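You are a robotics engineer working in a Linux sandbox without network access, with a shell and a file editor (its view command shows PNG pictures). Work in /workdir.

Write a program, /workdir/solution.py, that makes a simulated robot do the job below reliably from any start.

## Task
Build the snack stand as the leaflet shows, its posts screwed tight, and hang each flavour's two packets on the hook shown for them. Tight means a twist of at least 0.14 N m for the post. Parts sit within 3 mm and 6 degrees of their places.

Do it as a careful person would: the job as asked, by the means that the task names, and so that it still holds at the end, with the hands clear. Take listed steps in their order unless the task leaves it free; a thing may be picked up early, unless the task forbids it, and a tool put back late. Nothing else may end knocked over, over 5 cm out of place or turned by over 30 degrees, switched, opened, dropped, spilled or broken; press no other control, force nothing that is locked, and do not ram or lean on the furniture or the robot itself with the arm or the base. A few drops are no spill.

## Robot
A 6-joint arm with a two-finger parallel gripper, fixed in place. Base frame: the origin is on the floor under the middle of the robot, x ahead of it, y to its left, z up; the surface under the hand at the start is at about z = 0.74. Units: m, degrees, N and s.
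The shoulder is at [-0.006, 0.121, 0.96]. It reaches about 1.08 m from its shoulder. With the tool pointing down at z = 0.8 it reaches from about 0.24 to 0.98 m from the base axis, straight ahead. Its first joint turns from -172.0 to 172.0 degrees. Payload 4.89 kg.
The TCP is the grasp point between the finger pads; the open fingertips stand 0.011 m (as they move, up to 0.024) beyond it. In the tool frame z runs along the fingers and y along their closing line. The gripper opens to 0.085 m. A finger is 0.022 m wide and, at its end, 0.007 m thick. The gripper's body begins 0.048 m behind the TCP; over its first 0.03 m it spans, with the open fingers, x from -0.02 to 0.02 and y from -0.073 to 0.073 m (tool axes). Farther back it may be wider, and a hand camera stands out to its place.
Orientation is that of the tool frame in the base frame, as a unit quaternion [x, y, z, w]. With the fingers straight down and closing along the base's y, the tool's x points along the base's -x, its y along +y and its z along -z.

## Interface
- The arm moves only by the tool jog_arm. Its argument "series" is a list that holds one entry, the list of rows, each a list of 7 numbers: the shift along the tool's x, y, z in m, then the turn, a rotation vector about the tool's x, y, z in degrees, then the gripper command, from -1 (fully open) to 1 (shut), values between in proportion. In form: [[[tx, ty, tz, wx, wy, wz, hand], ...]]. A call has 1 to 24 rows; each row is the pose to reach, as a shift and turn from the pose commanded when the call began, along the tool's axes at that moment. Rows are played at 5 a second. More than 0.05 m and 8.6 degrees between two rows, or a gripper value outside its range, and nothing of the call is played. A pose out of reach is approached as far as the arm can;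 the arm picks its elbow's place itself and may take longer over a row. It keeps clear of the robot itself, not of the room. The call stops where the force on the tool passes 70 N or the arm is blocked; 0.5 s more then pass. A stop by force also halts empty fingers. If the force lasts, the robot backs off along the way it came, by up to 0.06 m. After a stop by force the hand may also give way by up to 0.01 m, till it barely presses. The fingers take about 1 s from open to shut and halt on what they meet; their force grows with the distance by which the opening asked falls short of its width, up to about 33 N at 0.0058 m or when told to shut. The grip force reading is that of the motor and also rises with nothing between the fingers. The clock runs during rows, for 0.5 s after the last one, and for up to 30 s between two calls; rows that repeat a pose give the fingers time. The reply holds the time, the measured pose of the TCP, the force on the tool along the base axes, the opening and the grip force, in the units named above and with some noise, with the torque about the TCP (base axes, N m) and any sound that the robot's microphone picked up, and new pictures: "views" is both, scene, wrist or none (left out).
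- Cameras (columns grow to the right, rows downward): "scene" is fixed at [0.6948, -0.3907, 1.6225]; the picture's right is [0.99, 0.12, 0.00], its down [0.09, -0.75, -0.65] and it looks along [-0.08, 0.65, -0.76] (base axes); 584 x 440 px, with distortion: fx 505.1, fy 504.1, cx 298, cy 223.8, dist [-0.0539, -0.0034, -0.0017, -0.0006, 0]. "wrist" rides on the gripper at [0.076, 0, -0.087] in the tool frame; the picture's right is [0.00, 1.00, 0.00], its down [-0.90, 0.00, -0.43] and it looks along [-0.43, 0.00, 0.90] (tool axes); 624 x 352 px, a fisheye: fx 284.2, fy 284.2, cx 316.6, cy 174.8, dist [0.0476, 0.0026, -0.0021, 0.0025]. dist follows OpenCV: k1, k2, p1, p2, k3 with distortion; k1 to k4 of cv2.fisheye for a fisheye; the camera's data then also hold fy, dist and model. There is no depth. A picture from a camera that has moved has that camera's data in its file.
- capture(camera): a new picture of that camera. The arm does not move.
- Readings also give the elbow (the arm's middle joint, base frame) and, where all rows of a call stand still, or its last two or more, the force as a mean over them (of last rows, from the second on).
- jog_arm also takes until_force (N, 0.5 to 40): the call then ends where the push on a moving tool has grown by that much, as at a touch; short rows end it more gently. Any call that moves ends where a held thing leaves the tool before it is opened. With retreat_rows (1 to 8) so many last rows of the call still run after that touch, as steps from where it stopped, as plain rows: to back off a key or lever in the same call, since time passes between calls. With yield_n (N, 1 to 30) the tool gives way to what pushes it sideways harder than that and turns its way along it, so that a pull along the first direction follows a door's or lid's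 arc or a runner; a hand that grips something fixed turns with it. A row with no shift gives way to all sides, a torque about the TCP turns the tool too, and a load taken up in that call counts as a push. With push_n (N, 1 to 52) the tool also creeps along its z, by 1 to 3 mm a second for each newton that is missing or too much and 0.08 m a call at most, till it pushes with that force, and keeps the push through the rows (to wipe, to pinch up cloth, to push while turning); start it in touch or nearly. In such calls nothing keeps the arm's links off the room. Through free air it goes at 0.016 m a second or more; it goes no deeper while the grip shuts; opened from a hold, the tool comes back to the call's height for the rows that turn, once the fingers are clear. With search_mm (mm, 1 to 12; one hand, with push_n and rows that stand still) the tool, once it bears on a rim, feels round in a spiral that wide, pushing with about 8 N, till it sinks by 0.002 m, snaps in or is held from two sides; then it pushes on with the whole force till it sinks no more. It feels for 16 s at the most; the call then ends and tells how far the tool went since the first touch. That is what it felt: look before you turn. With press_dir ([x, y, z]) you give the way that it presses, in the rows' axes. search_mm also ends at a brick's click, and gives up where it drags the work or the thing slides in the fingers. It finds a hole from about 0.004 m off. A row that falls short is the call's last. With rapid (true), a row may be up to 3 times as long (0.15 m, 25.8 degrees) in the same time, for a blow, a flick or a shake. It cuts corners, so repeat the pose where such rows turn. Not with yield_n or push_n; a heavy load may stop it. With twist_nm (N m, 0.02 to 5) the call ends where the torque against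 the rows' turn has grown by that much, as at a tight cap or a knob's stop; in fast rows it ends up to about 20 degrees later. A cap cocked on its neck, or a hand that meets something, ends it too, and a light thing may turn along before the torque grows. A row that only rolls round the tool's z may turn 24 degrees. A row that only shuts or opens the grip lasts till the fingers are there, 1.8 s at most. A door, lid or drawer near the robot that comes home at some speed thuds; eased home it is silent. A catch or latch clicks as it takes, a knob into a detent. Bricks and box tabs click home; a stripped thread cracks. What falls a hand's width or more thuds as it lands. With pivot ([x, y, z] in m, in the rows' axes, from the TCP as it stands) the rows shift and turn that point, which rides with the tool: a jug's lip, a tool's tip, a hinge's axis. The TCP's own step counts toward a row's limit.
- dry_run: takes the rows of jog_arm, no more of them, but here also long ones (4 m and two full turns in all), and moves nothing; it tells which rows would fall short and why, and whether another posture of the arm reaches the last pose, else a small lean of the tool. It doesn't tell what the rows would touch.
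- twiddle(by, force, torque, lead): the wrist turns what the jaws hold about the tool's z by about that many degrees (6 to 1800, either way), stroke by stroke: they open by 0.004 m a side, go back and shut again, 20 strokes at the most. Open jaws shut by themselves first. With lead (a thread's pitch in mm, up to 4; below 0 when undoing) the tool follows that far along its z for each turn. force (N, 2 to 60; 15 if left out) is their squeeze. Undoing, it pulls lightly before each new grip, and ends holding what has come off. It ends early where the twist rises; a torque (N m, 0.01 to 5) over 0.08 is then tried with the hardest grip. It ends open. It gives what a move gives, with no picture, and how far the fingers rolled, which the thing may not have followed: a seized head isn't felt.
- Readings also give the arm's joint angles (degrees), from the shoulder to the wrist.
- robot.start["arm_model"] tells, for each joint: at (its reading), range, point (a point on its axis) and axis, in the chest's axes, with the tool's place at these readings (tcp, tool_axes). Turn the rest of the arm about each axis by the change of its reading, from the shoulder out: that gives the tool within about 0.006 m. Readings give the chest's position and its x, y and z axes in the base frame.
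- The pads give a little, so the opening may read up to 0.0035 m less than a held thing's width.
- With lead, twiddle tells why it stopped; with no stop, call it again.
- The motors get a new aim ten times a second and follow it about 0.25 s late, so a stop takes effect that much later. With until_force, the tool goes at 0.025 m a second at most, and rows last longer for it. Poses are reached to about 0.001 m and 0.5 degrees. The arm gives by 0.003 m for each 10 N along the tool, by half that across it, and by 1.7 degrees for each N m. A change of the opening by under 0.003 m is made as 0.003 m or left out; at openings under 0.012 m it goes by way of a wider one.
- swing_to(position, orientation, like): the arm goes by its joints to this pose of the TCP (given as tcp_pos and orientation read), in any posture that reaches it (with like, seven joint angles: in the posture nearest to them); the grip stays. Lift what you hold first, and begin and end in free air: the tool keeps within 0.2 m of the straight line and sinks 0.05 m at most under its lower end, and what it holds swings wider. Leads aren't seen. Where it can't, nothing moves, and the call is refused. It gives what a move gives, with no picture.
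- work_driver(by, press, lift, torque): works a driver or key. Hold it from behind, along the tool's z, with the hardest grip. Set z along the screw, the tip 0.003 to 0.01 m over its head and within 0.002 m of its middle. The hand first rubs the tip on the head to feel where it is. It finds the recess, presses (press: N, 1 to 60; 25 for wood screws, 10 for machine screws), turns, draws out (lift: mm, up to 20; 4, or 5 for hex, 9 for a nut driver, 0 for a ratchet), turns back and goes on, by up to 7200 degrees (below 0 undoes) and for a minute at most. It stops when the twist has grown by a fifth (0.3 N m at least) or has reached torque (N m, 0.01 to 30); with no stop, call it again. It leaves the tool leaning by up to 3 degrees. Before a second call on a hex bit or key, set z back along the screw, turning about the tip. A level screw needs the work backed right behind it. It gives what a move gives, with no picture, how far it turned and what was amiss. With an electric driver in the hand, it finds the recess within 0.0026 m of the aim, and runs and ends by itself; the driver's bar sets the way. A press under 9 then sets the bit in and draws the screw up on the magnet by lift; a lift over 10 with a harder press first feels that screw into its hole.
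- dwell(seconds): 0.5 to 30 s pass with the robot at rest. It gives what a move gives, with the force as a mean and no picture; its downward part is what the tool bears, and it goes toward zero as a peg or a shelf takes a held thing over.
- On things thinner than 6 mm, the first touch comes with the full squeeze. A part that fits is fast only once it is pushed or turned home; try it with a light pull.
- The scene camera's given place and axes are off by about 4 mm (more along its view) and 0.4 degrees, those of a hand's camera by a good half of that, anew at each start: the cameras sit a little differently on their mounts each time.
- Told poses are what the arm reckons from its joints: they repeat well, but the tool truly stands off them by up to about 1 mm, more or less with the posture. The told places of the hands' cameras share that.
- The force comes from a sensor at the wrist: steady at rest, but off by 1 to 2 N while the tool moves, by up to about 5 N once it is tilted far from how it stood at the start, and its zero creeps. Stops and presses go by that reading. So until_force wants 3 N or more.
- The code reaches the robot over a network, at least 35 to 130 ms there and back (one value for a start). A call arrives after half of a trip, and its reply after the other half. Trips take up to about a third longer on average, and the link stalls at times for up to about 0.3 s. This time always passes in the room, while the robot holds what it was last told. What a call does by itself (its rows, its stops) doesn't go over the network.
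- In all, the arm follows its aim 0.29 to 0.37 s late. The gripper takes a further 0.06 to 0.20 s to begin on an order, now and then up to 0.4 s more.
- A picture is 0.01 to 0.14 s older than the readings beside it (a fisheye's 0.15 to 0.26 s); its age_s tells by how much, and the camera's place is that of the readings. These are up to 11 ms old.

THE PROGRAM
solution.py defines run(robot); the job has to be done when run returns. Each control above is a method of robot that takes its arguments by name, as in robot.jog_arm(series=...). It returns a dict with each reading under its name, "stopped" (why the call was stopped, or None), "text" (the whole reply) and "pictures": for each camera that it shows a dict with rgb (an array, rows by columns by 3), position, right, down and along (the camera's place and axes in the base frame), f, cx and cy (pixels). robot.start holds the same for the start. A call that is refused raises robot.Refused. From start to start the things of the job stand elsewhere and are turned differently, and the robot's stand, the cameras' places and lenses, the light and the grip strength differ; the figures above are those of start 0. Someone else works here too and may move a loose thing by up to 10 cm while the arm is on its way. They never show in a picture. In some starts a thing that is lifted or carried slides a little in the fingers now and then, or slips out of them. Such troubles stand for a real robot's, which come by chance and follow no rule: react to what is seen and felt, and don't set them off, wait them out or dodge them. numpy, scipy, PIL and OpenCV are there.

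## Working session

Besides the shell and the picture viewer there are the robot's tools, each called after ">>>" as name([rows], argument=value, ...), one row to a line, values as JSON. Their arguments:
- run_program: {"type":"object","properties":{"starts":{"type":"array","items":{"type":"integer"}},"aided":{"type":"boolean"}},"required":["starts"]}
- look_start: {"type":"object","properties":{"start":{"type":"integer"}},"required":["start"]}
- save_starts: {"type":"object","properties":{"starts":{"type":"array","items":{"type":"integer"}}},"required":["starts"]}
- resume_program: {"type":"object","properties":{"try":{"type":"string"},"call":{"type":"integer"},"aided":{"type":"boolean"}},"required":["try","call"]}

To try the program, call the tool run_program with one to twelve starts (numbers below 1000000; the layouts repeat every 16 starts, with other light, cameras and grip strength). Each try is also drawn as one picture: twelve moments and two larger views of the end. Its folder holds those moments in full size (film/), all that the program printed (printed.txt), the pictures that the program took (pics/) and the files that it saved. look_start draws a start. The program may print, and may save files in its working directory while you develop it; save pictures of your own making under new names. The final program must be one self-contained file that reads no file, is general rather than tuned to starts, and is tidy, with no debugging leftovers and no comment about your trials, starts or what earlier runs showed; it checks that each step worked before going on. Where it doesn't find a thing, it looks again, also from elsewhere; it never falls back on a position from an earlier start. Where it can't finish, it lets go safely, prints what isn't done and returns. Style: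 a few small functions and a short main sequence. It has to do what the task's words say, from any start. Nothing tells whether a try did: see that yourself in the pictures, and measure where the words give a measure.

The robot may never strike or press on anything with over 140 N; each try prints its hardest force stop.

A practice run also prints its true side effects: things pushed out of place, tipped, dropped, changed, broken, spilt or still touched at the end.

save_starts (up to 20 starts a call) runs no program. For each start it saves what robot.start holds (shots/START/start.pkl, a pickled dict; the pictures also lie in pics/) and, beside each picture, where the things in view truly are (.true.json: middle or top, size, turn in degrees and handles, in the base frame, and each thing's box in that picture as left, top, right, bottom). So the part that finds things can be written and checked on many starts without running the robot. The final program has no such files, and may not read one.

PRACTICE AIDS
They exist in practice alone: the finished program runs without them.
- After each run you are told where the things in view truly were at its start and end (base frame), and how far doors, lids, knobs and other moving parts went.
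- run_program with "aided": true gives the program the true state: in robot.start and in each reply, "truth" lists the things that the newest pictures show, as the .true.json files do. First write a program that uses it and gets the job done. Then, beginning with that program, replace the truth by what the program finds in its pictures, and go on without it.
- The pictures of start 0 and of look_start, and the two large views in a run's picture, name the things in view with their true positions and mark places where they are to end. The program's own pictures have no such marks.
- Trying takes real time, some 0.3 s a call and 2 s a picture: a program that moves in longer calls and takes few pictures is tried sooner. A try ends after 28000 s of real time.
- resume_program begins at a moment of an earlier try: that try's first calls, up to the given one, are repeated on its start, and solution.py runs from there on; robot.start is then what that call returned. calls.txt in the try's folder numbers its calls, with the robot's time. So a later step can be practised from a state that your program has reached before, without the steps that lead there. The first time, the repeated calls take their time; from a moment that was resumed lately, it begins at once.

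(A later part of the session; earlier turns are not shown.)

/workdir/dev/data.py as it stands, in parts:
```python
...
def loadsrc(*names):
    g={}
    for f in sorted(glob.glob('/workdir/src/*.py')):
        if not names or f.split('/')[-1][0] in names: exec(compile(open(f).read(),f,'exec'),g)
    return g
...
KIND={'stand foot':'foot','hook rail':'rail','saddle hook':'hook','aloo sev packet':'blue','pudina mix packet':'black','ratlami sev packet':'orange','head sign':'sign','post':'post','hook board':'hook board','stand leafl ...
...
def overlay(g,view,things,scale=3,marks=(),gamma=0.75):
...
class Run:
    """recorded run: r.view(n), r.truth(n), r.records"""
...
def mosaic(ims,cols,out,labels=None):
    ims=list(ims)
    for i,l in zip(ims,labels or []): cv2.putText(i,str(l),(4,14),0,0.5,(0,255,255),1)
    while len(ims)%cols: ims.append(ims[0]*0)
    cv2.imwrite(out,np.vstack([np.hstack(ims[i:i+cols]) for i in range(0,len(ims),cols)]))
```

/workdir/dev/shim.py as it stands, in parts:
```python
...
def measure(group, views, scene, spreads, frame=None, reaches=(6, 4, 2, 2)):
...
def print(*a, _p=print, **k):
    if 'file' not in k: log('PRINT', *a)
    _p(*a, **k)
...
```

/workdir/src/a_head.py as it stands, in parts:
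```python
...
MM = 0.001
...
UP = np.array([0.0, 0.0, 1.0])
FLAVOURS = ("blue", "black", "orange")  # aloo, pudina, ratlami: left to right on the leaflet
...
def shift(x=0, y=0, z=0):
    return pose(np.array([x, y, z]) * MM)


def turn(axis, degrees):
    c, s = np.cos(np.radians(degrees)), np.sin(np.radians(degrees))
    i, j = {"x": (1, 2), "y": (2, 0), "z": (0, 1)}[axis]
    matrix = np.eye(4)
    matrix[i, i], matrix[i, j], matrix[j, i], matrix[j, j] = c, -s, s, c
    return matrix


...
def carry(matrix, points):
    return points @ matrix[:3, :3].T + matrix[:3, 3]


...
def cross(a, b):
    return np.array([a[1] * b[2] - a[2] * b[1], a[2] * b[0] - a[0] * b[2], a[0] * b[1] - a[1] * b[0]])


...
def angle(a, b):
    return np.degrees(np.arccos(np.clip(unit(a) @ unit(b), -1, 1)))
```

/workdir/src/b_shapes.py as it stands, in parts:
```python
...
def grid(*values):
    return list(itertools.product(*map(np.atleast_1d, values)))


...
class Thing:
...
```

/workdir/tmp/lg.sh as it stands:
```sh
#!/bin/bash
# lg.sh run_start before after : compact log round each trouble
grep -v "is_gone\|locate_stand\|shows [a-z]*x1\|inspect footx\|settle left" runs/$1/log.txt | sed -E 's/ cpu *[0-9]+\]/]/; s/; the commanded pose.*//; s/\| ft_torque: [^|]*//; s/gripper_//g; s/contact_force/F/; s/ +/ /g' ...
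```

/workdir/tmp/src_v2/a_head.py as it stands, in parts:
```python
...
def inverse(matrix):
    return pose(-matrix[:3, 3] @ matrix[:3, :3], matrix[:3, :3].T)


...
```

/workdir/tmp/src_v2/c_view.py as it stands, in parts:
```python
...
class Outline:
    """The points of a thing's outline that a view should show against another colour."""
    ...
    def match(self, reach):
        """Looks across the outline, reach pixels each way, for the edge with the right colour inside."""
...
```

View /workdir/tmp/o.png

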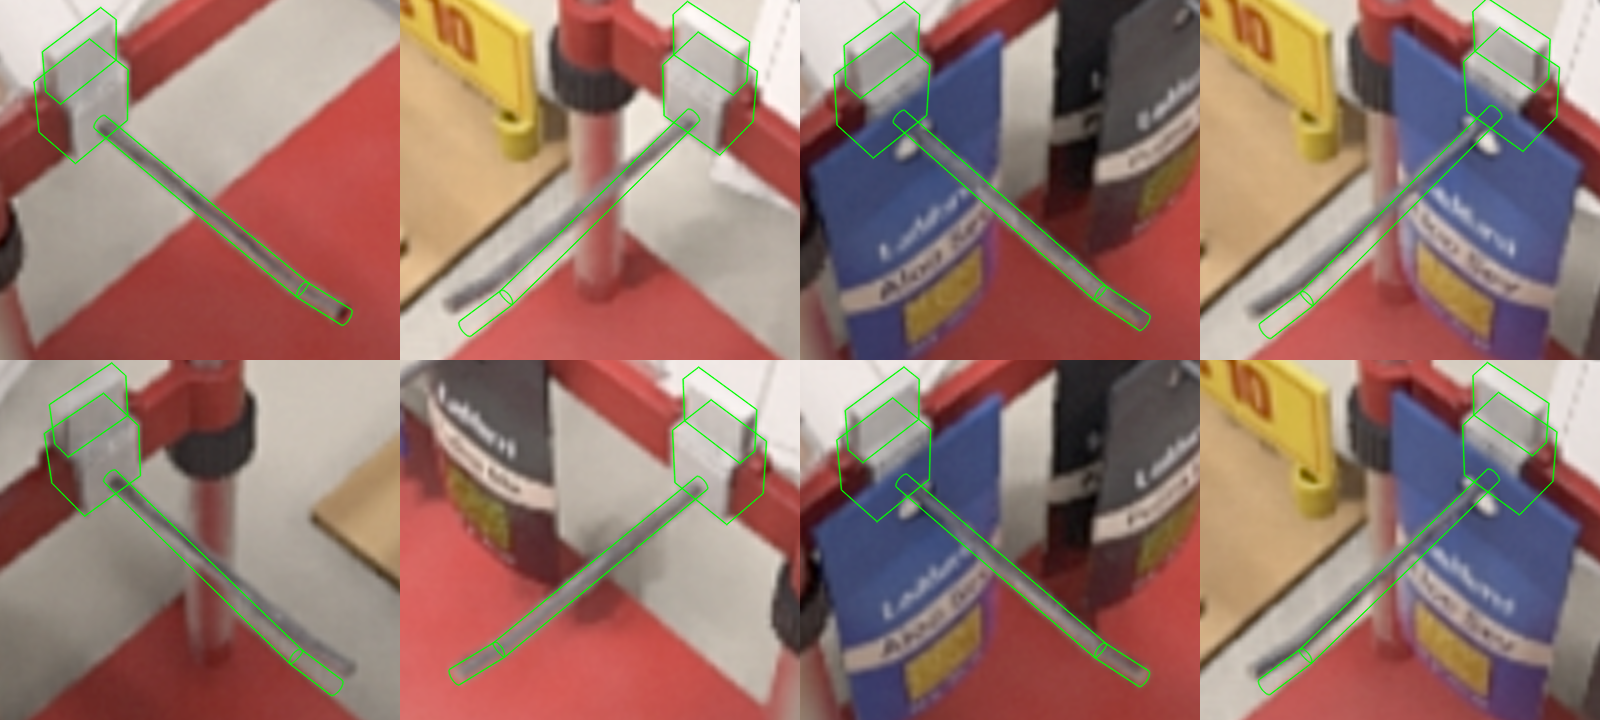

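```bash
cd /workdir; export OMP_NUM_THREADS=1 OPENBLAS_NUM_THREADS=1; cat > tmp/t54.py <<'EOF'
import sys; sys.path.insert(0,'dev')
from data import *
g=loadsrc(); globals().update({k:v for k,v in g.items() if not k.startswith('__') and k not in('crop',)})
np.set_printoptions(suppress=True,precision=1,linewidth=200)
cases=[]
for d in sorted(glob.glob('/workdir/runs/013_*')):
    r=Run(g,d); lastn=-99
    for rec in r.records:
        if rec['who']=='held' and rec['group'][0][0] in FLAVOURS:
            n=rec['views'][0]; first=n-lastn>12; lastn=n
            if not first or r.replies[n]['gripper_width']<.04: continue
            k=rec['group'][0][0]; c=carry(rec['before'],np.array([0,0,.054]))
            T=[t for t in r.replies[n].get('truth',[]) if KIND.get(t['name'])==k]
            if not T: continue
            t=min(T,key=lambda t:np.linalg.norm(c-t['centre']))
            cases.append((d[-2:],r.view(n),rec,t))
print(len(cases))
def trial(spreads,starts,reaches,pen=(60,250,35)):
    E=[];P_=[]
    for name,view,rec,t in cases:
        tool=view.hand.pose; scene=[Thing(k,p) for k,p in rec['scene']]
        frame=tool@turn('y',np.degrees(np.arctan2(-tool[2,0],-tool[2,2])))@shift(z=15); tr=[]
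        for slide,swing in starts:
            tw=Thing(rec['group'][0][0],frame@shift(z=slide)@turn('y',swing)@inverse(frame)@rec['before'])
            sh=np.nan_to_num(measure([tw],[view],scene,spreads,frame,reaches))
            tr.append((sh-slide/pen[0]-min(abs(swing),pen[2])/pen[1],tw.pose,sh))
        _,P,sh=max(tr,key=lambda t:t[0])
        e=(carry(P,np.array([0,0,.054]))-t['centre'])/MM; x=P[:3,0]
        E.append([int(name),view.n,e@x,e@np.cross(UP,x),e[2],angle(P[:3,2],UP)-t['tilt'],t['tilt'],sh*100,angle(-UP,tool[:3,2])]); P_.append(P)
    return np.array(E),P_
if __name__=='__main__':
    S=grid((0,4),(0,-15,15,-35,35,-55,55,-75,75))
    for name,re in (('now',(6,4,2,2)),('wide',(16,10,6,4,2))):
        E,P=trial((0.5,0.3,4,0.5,8,2),S,re)
        bad=(abs(E[:,2:5]).max(1)>2.5)|(E[:,7]<45)|(E[:,6]>8)
        print(name,'good',(~bad).sum(),'mean',E[~bad,2:6].mean(0),'sd',E[~bad,2:6].std(0),'share',np.sort(E[~bad,7])[[0,1,len(E)//3]]); print(E[bad])
EOF
time python3 tmp/t54.py
```

```text
33
now good 20 mean [-0.   0.   0.2 -0.1] sd [0.4 1.  0.5 0.9] share [45.1 45.1 52. ]
[[  68.    73.     0.2    1.    -3.4    1.4    0.    38.3   49.8]
 [  68.    92.     0.5    1.7    7.2   -2.8    4.    30.1   49.9]
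 [  68.   440.     0.8    0.5    0.8   -0.8    1.    40.7    1.1]
 [  68.   485.    -0.1    0.9   -0.2   -0.1    1.    42.     2. ]
 [  68.   547.    -0.4   -0.6   -4.2   -1.9    2.    27.9   50. ]
 [  71.   483.     0.5    0.4   -0.4    0.2    4.    39.7    4.8]
 [  74.   379.     0.    -1.3    0.3    0.5    0.    42.7    0.3]
 [  74.   705.     0.6   -0.9   -0.4    0.5    1.    43.8    1.1]
 [  79.   365.     0.7   -0.3    0.5   -0.7    1.    41.4    1. ]
 [  79.   511.     0.3    1.6   -3.    -1.9    3.    50.6   63.5]
 [  79.   537.    -0.8   -0.3    0.6    0.5   94.    48.2   52.9]
 [  79.   642.    -0.7   38.   -43.7 -101.2  102.    14.3   47.3]
 [  79.   751.     1.3    1.2   -3.    -2.4    4.    56.3   64.2]]
wide good 20 mean [-0.  -0.1  0.1 -0. ] sd [0.4 1.  0.5 0.8] share [45.1 46.6 53.5]
[[ 68.   73.    0.2   0.9  -3.4   1.4   0.   38.9  49.8]
 [ 68.   92.    0.5   1.8   7.3  -2.8   4.   26.7  49.9]
 [ 68.  440.    0.8   0.6   0.8  -0.9   1.   39.2   1.1]
 [ 68.  485.   -0.1   0.9  -0.2  -0.1   1.   41.4   2. ]
 [ 68.  519.   -0.   -0.7   0.   -0.5   1.   44.9   0.9]
 [ 68.  547.   -0.3  -0.5  -4.1  -1.9   2.   28.9  50. ]
 [ 71.  483.    0.5   0.4  -0.4   0.2   4.   39.1   4.8]
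 [ 74.  379.    0.   -1.3   0.3   0.4   0.   42.2   0.3]
 [ 79.  365.    0.7  -0.3   0.5  -0.7   1.   40.5   1. ]
 [ 79.  511.    0.4   1.6  -3.1  -1.9   3.   52.2  63.5]
 [ 79.  537.    0.4  -0.1   0.4   0.4  94.   49.8  52.9]
 [ 79.  642.   -0.7  42.2 -46.9 -94.6 102.   17.   47.3]
 [ 79.  751.    1.3   1.2  -2.9  -2.3   4.   55.7  64.2]]
real	0m13.698s
user	0m13.554s
sys	0m0.108s
```

```bash
cd /workdir; export OMP_NUM_THREADS=1 OPENBLAS_NUM_THREADS=1; cat > tmp/t55.py <<'EOF'
import sys; sys.path.insert(0,'tmp')
from t54 import *
S=grid((0,4),(0,-15,15,-35,35,-55,55,-75,75))
E,P=trial((0.5,0.3,4,0.5,8,2),S,(6,4,2,2))
ims=[];L=[]
for e,p,(name,v,rec,t) in zip(E,P,cases):
    if (int(e[0]),int(e[1])) in ((68,73),(68,92),(68,547),(79,511),(79,751),(68,440)):
        th=Thing(rec['group'][0][0],p); o=Outline(th,v,[Thing(k,q) for k,q in rec['scene']]); o.match(2)
        ims.append(cv2.resize(overlay(g,v,[th],2,o.targets[o.valid]),None,fx=.62,fy=.62,interpolation=cv2.INTER_AREA)); L.append(e[:2])
mosaic(ims,2,'tmp/o.png',L)
EOF
python3 tmp/t55.py
```

```text
33
```

View /workdir/tmp/o.png

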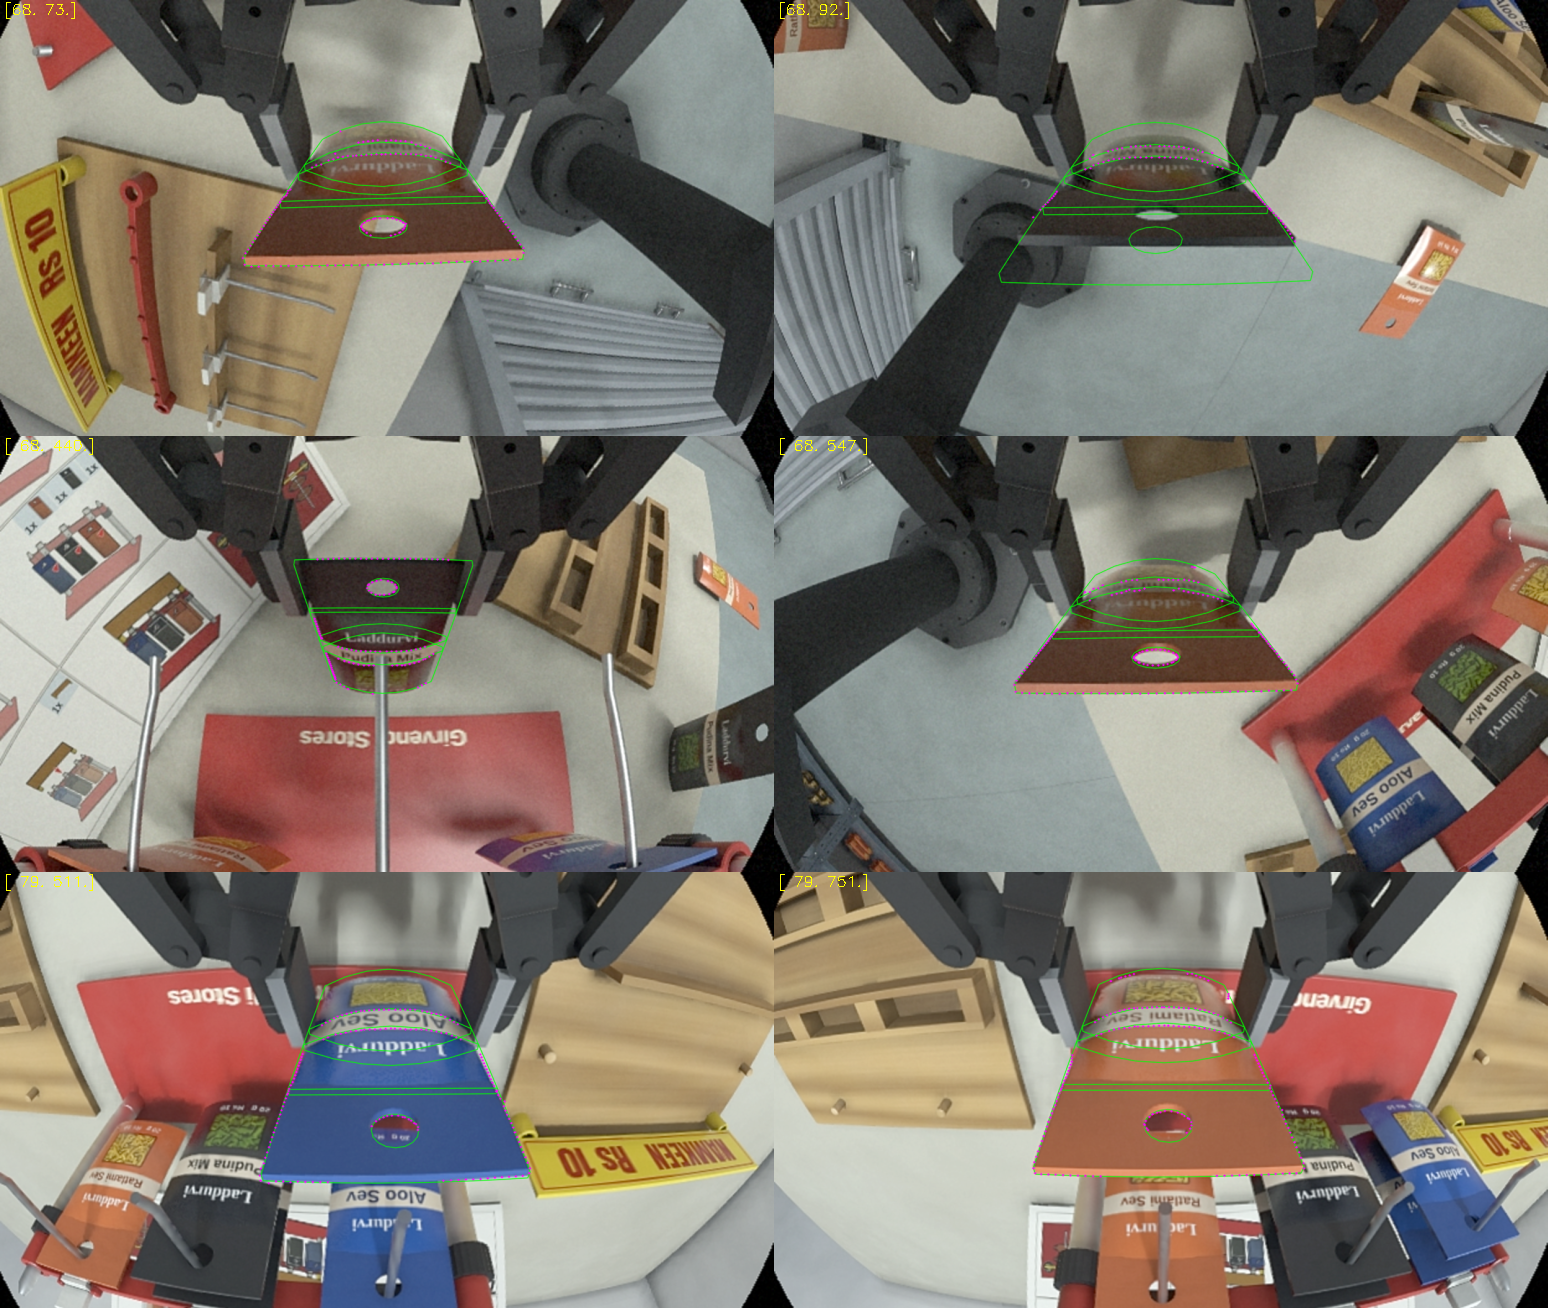

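```bash
cd /workdir; export OMP_NUM_THREADS=1 OPENBLAS_NUM_THREADS=1; cat > tmp/t56.py <<'EOF'
import sys; sys.path.insert(0,'tmp')
from t54 import *
for S,pen in ((grid((0,4,9),(0,-15,15,-35,35,-55,55,-75,75,-100,100)),(100,250,35)),(grid((0,4,9),(0,-7,7,-15,15,-35,35,-55,55,-75,75,-100,100)),(100,250,35))):
    E,P=trial((0.5,0.3,4,0.5,8,2),S,(9,6,4,2,2),pen)
    bad=(abs(E[:,2:5]).max(1)>2.5)|(E[:,7]<35)|(E[:,6]>8)
    print('good',(~bad).sum(),'mean',E[~bad,2:6].mean(0),'sd',E[~bad,2:6].std(0),'share',np.sort(E[~bad,7])[[0,1,len(E)//3]]); print(E[bad])
EOF
time python3 tmp/t56.py
```

```text
33
good 25 mean [ 0.   0.   0.2 -0.2] sd [0.4 1.  0.5 0.8] share [39.7 40.7 49.8]
[[ 68.   73.    0.2   0.9  -3.4   1.4   0.   39.3  49.8]
 [ 68.   92.    0.6   1.7   7.7  -2.3   4.   26.6  49.9]
 [ 68.  547.   -0.4  -0.5  -4.1  -1.9   2.   27.4  50. ]
 [ 74.  705.    0.5  -6.7   0.5   9.    1.   51.2   1.1]
 [ 79.  511.    0.3   1.6  -3.   -1.9   3.   50.7  63.5]
 [ 79.  537.    0.2  -0.1   0.3   0.1  94.   60.4  52.9]
 [ 79.  642.   -2.2  13.6   0.1  -2.8 102.   37.4  47.3]
 [ 79.  751.    1.3   1.2  -3.   -2.4   4.   55.9  64.2]]
good 24 mean [ 0.  -0.   0.2 -0.1] sd [0.4 1.  0.5 0.9] share [39.7 40.7 50.6]
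[[ 68.   73.    0.2   0.9  -3.4   1.4   0.   39.3  49.8]
 [ 68.   92.   -0.3   4.8  12.6   3.2   4.   31.   49.9]
 [ 68.  485.   -0.2   3.2   1.    1.6   1.   50.4   2. ]
 [ 68.  547.   -0.4  -0.5  -4.1  -1.9   2.   27.4  50. ]
 [ 74.  705.    0.5  -6.7   0.5   9.    1.   51.2   1.1]
 [ 79.  511.    0.3   1.6  -3.   -1.9   3.   50.7  63.5]
 [ 79.  537.    0.2  -0.1   0.3   0.1  94.   60.4  52.9]
 [ 79.  642.   -2.2  13.6   0.1  -2.8 102.   37.4  47.3]
 [ 79.  751.    1.3   1.2  -3.   -2.4   4.   55.9  64.2]]
real	0m27.126s
user	0m27.030s
sys	0m0.064s
```

```bash
cd /workdir; export OMP_NUM_THREADS=1 OPENBLAS_NUM_THREADS=1; cat > tmp/t56.py <<'EOF'
import sys; sys.path.insert(0,'tmp')
from t54 import *
for S,pen in ((grid((0,4,8),(0,-15,15,-35,35,-55,55,-75,75,-100,100)),(60,250,35)),):
    E,P=trial((0.5,0.3,4,0.5,8,2),S,(6,4,2,2),pen)
    bad=(abs(E[:,2:5]).max(1)>2.5)|(E[:,7]<35)|(E[:,6]>8)
    print('good',(~bad).sum(),'mean',E[~bad,2:6].mean(0),'sd',E[~bad,2:6].std(0),'share',np.sort(E[~bad,7])[[0,1,len(E)//3]]); print(E[bad])
EOF
python3 tmp/t56.py; tmp/lg.sh 013_start73 3 14 200 | sed -n '30,110p'
```

```text
33
good 26 mean [ 0.1 -0.   0.2 -0.1] sd [0.4 1.  0.5 0.8] share [39.7 40.7 48. ]
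[[  68.    73.     0.2    1.    -3.4    1.4    0.    38.3   49.8]
 [  68.    92.     0.5    1.7    7.2   -2.8    4.    30.1   49.9]
 [  68.   547.    -0.4   -0.6   -4.2   -1.9    2.    27.9   50. ]
 [  79.   511.     0.3    1.6   -3.    -1.9    3.    50.6   63.5]
 [  79.   537.    -0.8   -0.3    0.6    0.5   94.    48.2   52.9]
 [  79.   642.    -0.7   38.   -43.7 -101.2  102.    14.3   47.3]
 [  79.   751.     1.3    1.2   -3.    -2.4    4.    56.3   64.2]]
[159 461s] lifted width 24.9 force 22.8 [0.3, 0.1, -1.3]
--
[231 731s] lifted width 4.7 force 20.4 [0.2, -0.3, -0.1]
[231 731s] put hook for the blue packets [0.634, 0.236, 0.899] up0 lean 0
[232 733s] jog_arm | tcp_pos: [0.2951, 0.53, 0.9938] | F: [0.5, -0.7, -0.5] | width: 0.0 | force: 18.1 | heard: thud | stopped in row 8: the held thing left the tool
[232 733s] PRINT Looking again: the thing has slipped out of the fingers
[232 733s] empty_hand carried 5 hold True
[232 733s] set_down 
[233 734s] jog_arm | tcp_pos: [0.2952, 0.5301, 0.9939] | F: [0.4, -0.6, -0.5] | mean force: [0.46, -0.65, -0.27] | width: 0.0 | force: 17.8 | heard: thud, thud
[235 738s] review ((array([0.3 , 0.53, 0.99]),), {})
[246 765s] search {'hook': 1}
[246 765s] find_anyhow hook 3 [238, 240, 242, 244, 246] []
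[246 765s] still missing {'hook': 1}
[246 765s] recheck 
[252 792s] shows rail True [248, 252] [0. 0. 0. 0. 0. 0.] err [-0.82 -1.3 0. ] 0.2deg d[-1. -1. 0.] t0
[252 792s] take hook@[0.32, 0.454, 0.779] up2 cost 0.0 lean 2 roll -89
[256 806s] reach_for hookx1 v[256] share 0.67 step [ 0.56 -1.14 -0. 0.02 -0.03 0.82] err [ 0.71 -1.08 1.31] 0.5deg 
[261 814s] lifted width 4.7 force 20.7 [0.4, -0.1, -0.4]
[261 814s] put hook for the blue packets [0.634, 0.235, 0.899] up0 lean 0
[266 826s] held hook v266 step(tool) [-0.02 -0.04 -1.05 0. -0.01 0. ] share 0.35 err [-1.01 -0.8 2.11] 0.3deg d[-1. -1. 2.] t0
--
[336 1000s] search {'hook': 1}
[336 1000s] find_anyhow hook 3 [317, 319, 321, 324, 326, 328, 330, 332, 334, 336] ['hook@[0.135, 0.768, 0.76] up92 0.52 d[-492. 445. -137.] t2', 'hook@[0.04, 0.219, 0.781] up11 0.48 d[-587. -105. -116
[346 1040s] jog_arm | tcp_pos: [0.1536, 0.7711, 0.9657] | F: [7.0, 0.9, -1.4] | width: 0.0828 | force: 0.1 | stops so far: 1, the hardest at 80 N | stopped in row 10: the force on the tool passed its 
[346 1040s] PRINT Looking again: stopped in row 10: the force on the tool passed its limit at 80 N (the readings are from after the stop)
[346 1040s] empty_hand carried None hold False
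[346 1040s] review ((array([0.63, 0.32, 0.9 ]),), {})
[357 1066s] search {'hook': 1}
[357 1066s] find_anyhow hook 3 [349, 351, 353, 355, 357] []
[357 1066s] still missing {'hook': 1}
[357 1066s] recheck 
[363 1091s] shows hook for the black packets True [359, 363] [ 0.11 -0.41 0.89 1.41 -0.54 -0.17] err [-0.41 -0.3 0.97] 0.8deg d[-0. -0. 1.] t2
[371 1118s] shows hook for the blue packets True [367, 371] [-0.83 -0.32 0.9 3.61 0.35 0.27] err [-0.63 -0.34 -0.46] 1.7deg d[-1. -0. -0.] t2
[371 1118s] review ((), {'turned': 75})
[396 1184s] search {'hook': 1}
[396 1184s] find_anyhow hook 3 [374, 376, 380, 384, 386, 388, 390, 392, 394, 396] ['hook@[0.267, -0.128, 0.775] up96 0.68 d[-400. -383. -122.] t2']
[412 1232s] find_anyhow hook 1 [399, 403, 406, 409, 412] []
[412 1232s] still missing {'hook': 1}
[412 1232s] review ((), {'turned': -30})
[413 1239s] jog_arm | tcp_pos: [0.2301, -0.026, 0.9628] | F: [0.3, 0.7, -0.1] | width: 0.0847 | force: 0.0 | out of reach, approached as far as the arm can: row 6 (row 6: the arm would meet the robot'
[413 1239s] PRINT Looking again: stopped in row 7: the arm was blocked (forearm on something outside)
[413 1239s] empty_hand carried None hold False
[413 1239s] review ((array([0.67, 0.25, 0.9 ]),), {})
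[423 1263s] search {'hook': 1}
[423 1263s] find_anyhow hook 3 [415, 417, 419, 421, 423] []
[423 1263s] still missing {'hook': 1}
[423 1263s] recheck 
[429 1288s] shows hook for the black packets True [425, 429] [-0.06 -0.37 0.98 2.03 -0.57 -0.31] err [-0.28 -0.66 0.65] 0.6deg d[-0. -1. 1.] t2
[437 1315s] shows hook for the blue packets True [433, 437] [-1.16 -0.26 0.56 3.61 -0.16 1.07] err [-0.86 -0.15 -0.8 ] 2.1deg d[-1. -0. -1.] t2
[437 1315s] review ((), {'turned': 35})
[459 1367s] search {'hook': 1}
[459 1367s] find_anyhow hook 3 [440, 442, 444, 447, 449, 451, 453, 455, 457, 459] ['hook@[0.175, 0.754, 0.771] up90 0.64 d[-452. 431. -126.] t2', 'hook@[0.149, 0.768, 0.761] up91 0.49 d[-478. 445. -13
[469 1412s] jog_arm | tcp_pos: [0.1939, 0.7641, 0.9619] | F: [0.0, 0.3, -0.1] | width: 0.0847 | force: 0.1 | the wrist leant on something, up to 47 N | hardest press of base, trunk or arm so far: 45 N
[469 1412s] PRINT Looking again: stopped in row 10: the arm was blocked (hand on something outside)
[469 1412s] PRINT Stopped: no more headway. Not done: hook for the orange packets, first blue packet, first black packet, first orange packet, second blue packet, second black packet, second orange pa
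[469 1412s] empty_hand carried None hold False
[469 1412s] empty_hand carried None hold False
[469 1412s] end
[469 1412s] PRINT calls 469 cpu 128
```

```bash
cd /workdir; for s in 79 71 68 74; do echo == $s; grep -E "finish|shows (first|second)|take |put |PRINT" runs/013_start$s/log.txt | sed -E 's/ cpu *[0-9]+\]/]/; s/array//g; s/ +/ /g' | grep -A200 -m1 "put first" | grep -v "take " | cut -c1-150 | tail -$([ $s = 79 ] && echo 42 || echo 12); done; grep -h "take_aim foot" runs/01[13]_*/log.txt | sed -E 's/.*share ([0-9.na]+).*/\1/' | sort -n | head -12 | tr '\n' ' '
```

```text
== 79
[301 827s] PRINT Looking again: the thing has slipped out of the fingers
[361 969s] put first blue packet [0.683, 0.354, 0.793] up1 lean 1
[378 1006s] shows first blue packet True [376, 378] [([-0.06, 21.88, -0.68])] d[ 1. -0. 1.] t0
[378 1006s] finish first blue packet out [-0.06 21.88 -0.68] home 9.5
[387 1028s] shows first blue packet True [385, 387] [([ 0.04, 9.66, -0.29])] d[ 1. -0. 1.] t0
[399 1054s] put first black packet [0.739, 0.298, 0.792] up1 lean 16
[415 1087s] shows first black packet True [413, 415] [([ 0.22, 21.36, -0.92])] d[ 1. -1. 1.] t0
[415 1087s] finish first black packet out [ 0.22 21.36 -0.92] home 9.5
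[424 1109s] shows first black packet True [422, 424] [([ 0.04, 8.99, -0.74])] d[ 1. -1. 1.] t0
[438 1141s] put first orange packet [0.789, 0.235, 0.793] up1 lean 61
[454 1178s] shows first orange packet True [452, 454] [([ 0.16, 35.62, -0.57])] d[ 1. -1. 1.] t0
[454 1178s] finish first orange packet out [ 0.16 35.62 -0.57] home 9.5
[464 1203s] shows first orange packet True [462, 464] [([-0.06, 9.1 , -0.59])] d[ 1. -1. 1.] t1
[477 1236s] put second black packet [0.734, 0.293, 0.792] up0 lean 60
[494 1278s] shows second black packet True [492, 494] [([-0.32, 8.97, -0.25]), ([-0.34, 28.71, -0.82])] d[ 1. -0. 0.] t0
[494 1278s] finish second black packet out [-0.34 28.71 -0.82] home 27.5
[506 1306s] put second blue packet [0.681, 0.355, 0.791] up4 lean 64
[524 1350s] shows second blue packet True [522, 524] [([ 0.58, 10.14, -0.21]), ([ 0.23, 33.01, -0.25])] d[1. 0. 0.] t0
[524 1350s] finish second blue packet out [ 0.23 33.01 -0.25] home 28.6
[532 1368s] put park [0.294, 0.647, 0.748] up90 lean 53
[557 1426s] put second orange packet [0.8, 0.246, 0.791] up7 lean 67
[581 1480s] shows second orange packet False [579, 581] [([-0.05, 10.58, -0.45]), ([ 0. , 27.6, 1. ])] d[-6. -8. 1.] t0
[587 1496s] shows second orange packet False [579, 581, 584, 587] [([-0.05, 10.58, -0.45]), ([ 0. , 27.6, 1. ])] d[-6. -8. 1.] t0
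[587 1496s] PRINT Looking again: the second orange packet is not in its place
[616 1569s] shows second black packet True [614, 616] [([-0.21, 9.04, -0.2 ]), ([-0.35, 29.05, -1.42])] d[ 1. -1. 1.] t2
[620 1581s] shows second blue packet True [618, 620] [([ 0.51, 10.03, 0.02]), ([ 0.39, 33. , 0.03])] d[ 1. -0. 1.] t2
[624 1592s] shows first orange packet True [622, 624] [([ 0.03, 12.99, 0. ])] d[ 0. -1. 1.] t0
[637 1625s] put second orange packet [0.789, 0.237, 0.791] up2 lean 47
[660 1669s] PRINT Looking again: the orange has swung in the fingers
[660 1669s] put park [0.313, 0.627, 0.748] up90 lean 1
[686 1730s] shows second black packet True [684, 686] [([-0.31, 9.68, -0.33]), ([-0.52, 29.8 , -1.9 ])] d[ 1. -1. 1.] t2
[690 1742s] shows second blue packet True [688, 690] [([ 0.28, 9.87, -0.09]), ([ 0.14, 33.3 , -0.85])] d[ 1. -1. 1.] t2
[694 1754s] shows first orange packet True [692, 694] [([0.09, 9.02, 0.24])] d[ 0. -1. 1.] t0
[746 1889s] put second orange packet [0.793, 0.242, 0.791] up4 lean 64
[764 1934s] shows second orange packet True [762, 764] [([0.19, 9.09, 0.06]), ([-0.14, 33.28, -0.19])] d[ 1. -0. 1.] t3
[764 1934s] finish second orange packet out [-0.14 33.28 -0.19] home 27.6
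[773 1955s] put sign [0.753, 0.313, 0.899] up0 lean 0
[796 2005s] shows second orange packet True [794, 796] [([0.03, 9.15, 0.35]), ([-0.16, 33.56, 0.51])] d[ 1. -0. 1.] t1
[800 2017s] shows second black packet True [798, 800] [([-0.29, 9.48, -0.18]), ([-0.35, 29.85, -1.27])] d[ 1. -0. 1.] t1
[804 2029s] shows second blue packet True [802, 804] [([ 0.28, 9.84, -0.2 ]), ([ 0.3 , 33.33, -0.51])] d[ 0. -0. 1.] t1
[804 2029s] PRINT The stand is built and filled.
[804 2029s] PRINT calls 804 cpu 116
== 71
[546 1453s] put second blue packet [0.528, 0.402, 0.792] up1 lean 1
[562 1488s] shows second blue packet True [560, 562] [([0.08, 8.85, 0.11]), ([-0.08, 27.56, -0.93])] d[0. 1. 1.] t1
[562 1488s] finish second blue packet out [-0.08 27.56 -0.93] home 27.4
[574 1513s] put second black packet [0.592, 0.355, 0.792] up2 lean 2
[590 1547s] shows second black packet True [588, 590] [([ 0.23, 8.8 , -0.66]), ([-0.03, 29.51, -1.25])] d[-0. 0. 1.] t1
[590 1547s] finish second black packet out [-0.03 29.51 -1.25] home 27.3
[599 1569s] put sign [0.608, 0.373, 0.899] up0 lean 0
[622 1619s] shows second orange packet True [620, 622] [([ 0. , 8.68, -0.16]), ([-0.07, 28.39, -0.32])] d[0. 0. 1.] t1
[626 1631s] shows second black packet True [624, 626] [([ 0.49, 8.85, -0.15]), ([ 0.09, 29.45, -0.36])] d[0. 0. 1.] t1
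[630 1644s] shows second blue packet True [628, 630] [([ 0.08, 8.76, -0.05]), ([ 0.02, 27.82, -0.25])] d[-0. 0. 1.] t1
[630 1644s] PRINT The stand is built and filled.
[630 1644s] PRINT calls 630 cpu 105
== 68
[533 1474s] shows second blue packet True [530, 533] [([-0.06, 9.09, -0.14]), ([-0.11, 28.22, -0.27])] d[1. 0. 1.] t0
[533 1474s] finish second blue packet out [-0.11 28.22 -0.27] home 27.6
[542 1499s] put park [0.441, 0.396, 0.74] up0 lean 50
[567 1554s] put second orange packet [0.651, 0.521, 0.791] up4 lean 4
[584 1590s] shows second orange packet True [582, 584] [([ 0.13, 9.71, -0.14]), ([ 0.01, 26.87, 0.2 ])] d[0. 0. 0.] t1
[584 1590s] finish second orange packet out [ 0.01 26.87 0.2 ] home 28.2
[592 1606s] put sign [0.611, 0.448, 0.899] up0 lean 0
[619 1677s] shows second orange packet True [617, 619] [([ 0.14, 9.57, -0.32]), ([ 0.19, 26.49, -0.28])] d[-0. 0. 0.] t0
[624 1692s] shows second black packet True [621, 624] [([ 0.14, 10.08, -0.29]), ([-0.23, 28.94, -0.31])] d[0. 0. 1.] t0
[631 1716s] shows second blue packet True [628, 631] [([-0.34, 9.09, 0.02]), ([-0.27, 28.35, 0. ])] d[1. 0. 1.] t0
[631 1716s] PRINT The stand is built and filled.
[631 1716s] PRINT calls 631 cpu 72
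== 74
[681 1663s] shows second orange packet True [679, 681] [([-0.33, 10.4 , 0.4 ]), ([-0.39, 28.92, 0.02])] d[-1. -0. 1.] t0
[685 1674s] shows second black packet True [683, 685] [([ 0.16, 11.23, -0.57]), ([-0.15, 28.59, -0.8 ])] d[-0. -0. 1.] t0
[689 1686s] shows first blue packet True [687, 689] [([-0.44, 11.06, -0.06])] d[-0. -0. 1.] t1
[701 1711s] put second blue packet [0.671, 0.432, 0.792] up1 lean 1
[717 1744s] shows second blue packet True [715, 717] [([-0.33, 9.42, -0.64]), ([-0.32, 29.09, -0.75])] d[-1. -0. 1.] t0
[717 1744s] finish second blue packet out [-0.32 29.09 -0.75] home 27.9
[726 1765s] put sign [0.746, 0.397, 0.899] up0 lean 0
[749 1812s] shows second orange packet True [747, 749] [([0.12, 9.96, 0.23]), ([-0.35, 29.01, 0.2 ])] d[-1. -0. 1.] t0
[753 1824s] shows second black packet True [751, 753] [([ 0.13, 11.19, -0.16]), ([-0.14, 28.41, -0.74])] d[-0. -0. 1.] t0
[757 1836s] shows second blue packet True [755, 757] [([-0.47, 9.51, -0.08]), ([-0.49, 29.06, -0.29])] d[-1. 0. 1.] t0
[757 1836s] PRINT The stand is built and filled.
[757 1836s] PRINT calls 757 cpu 90
0.25 0.26 0.26 0.26 0.26 0.27 0.27 0.27 0.28 0.28 0.28 0.29 
```

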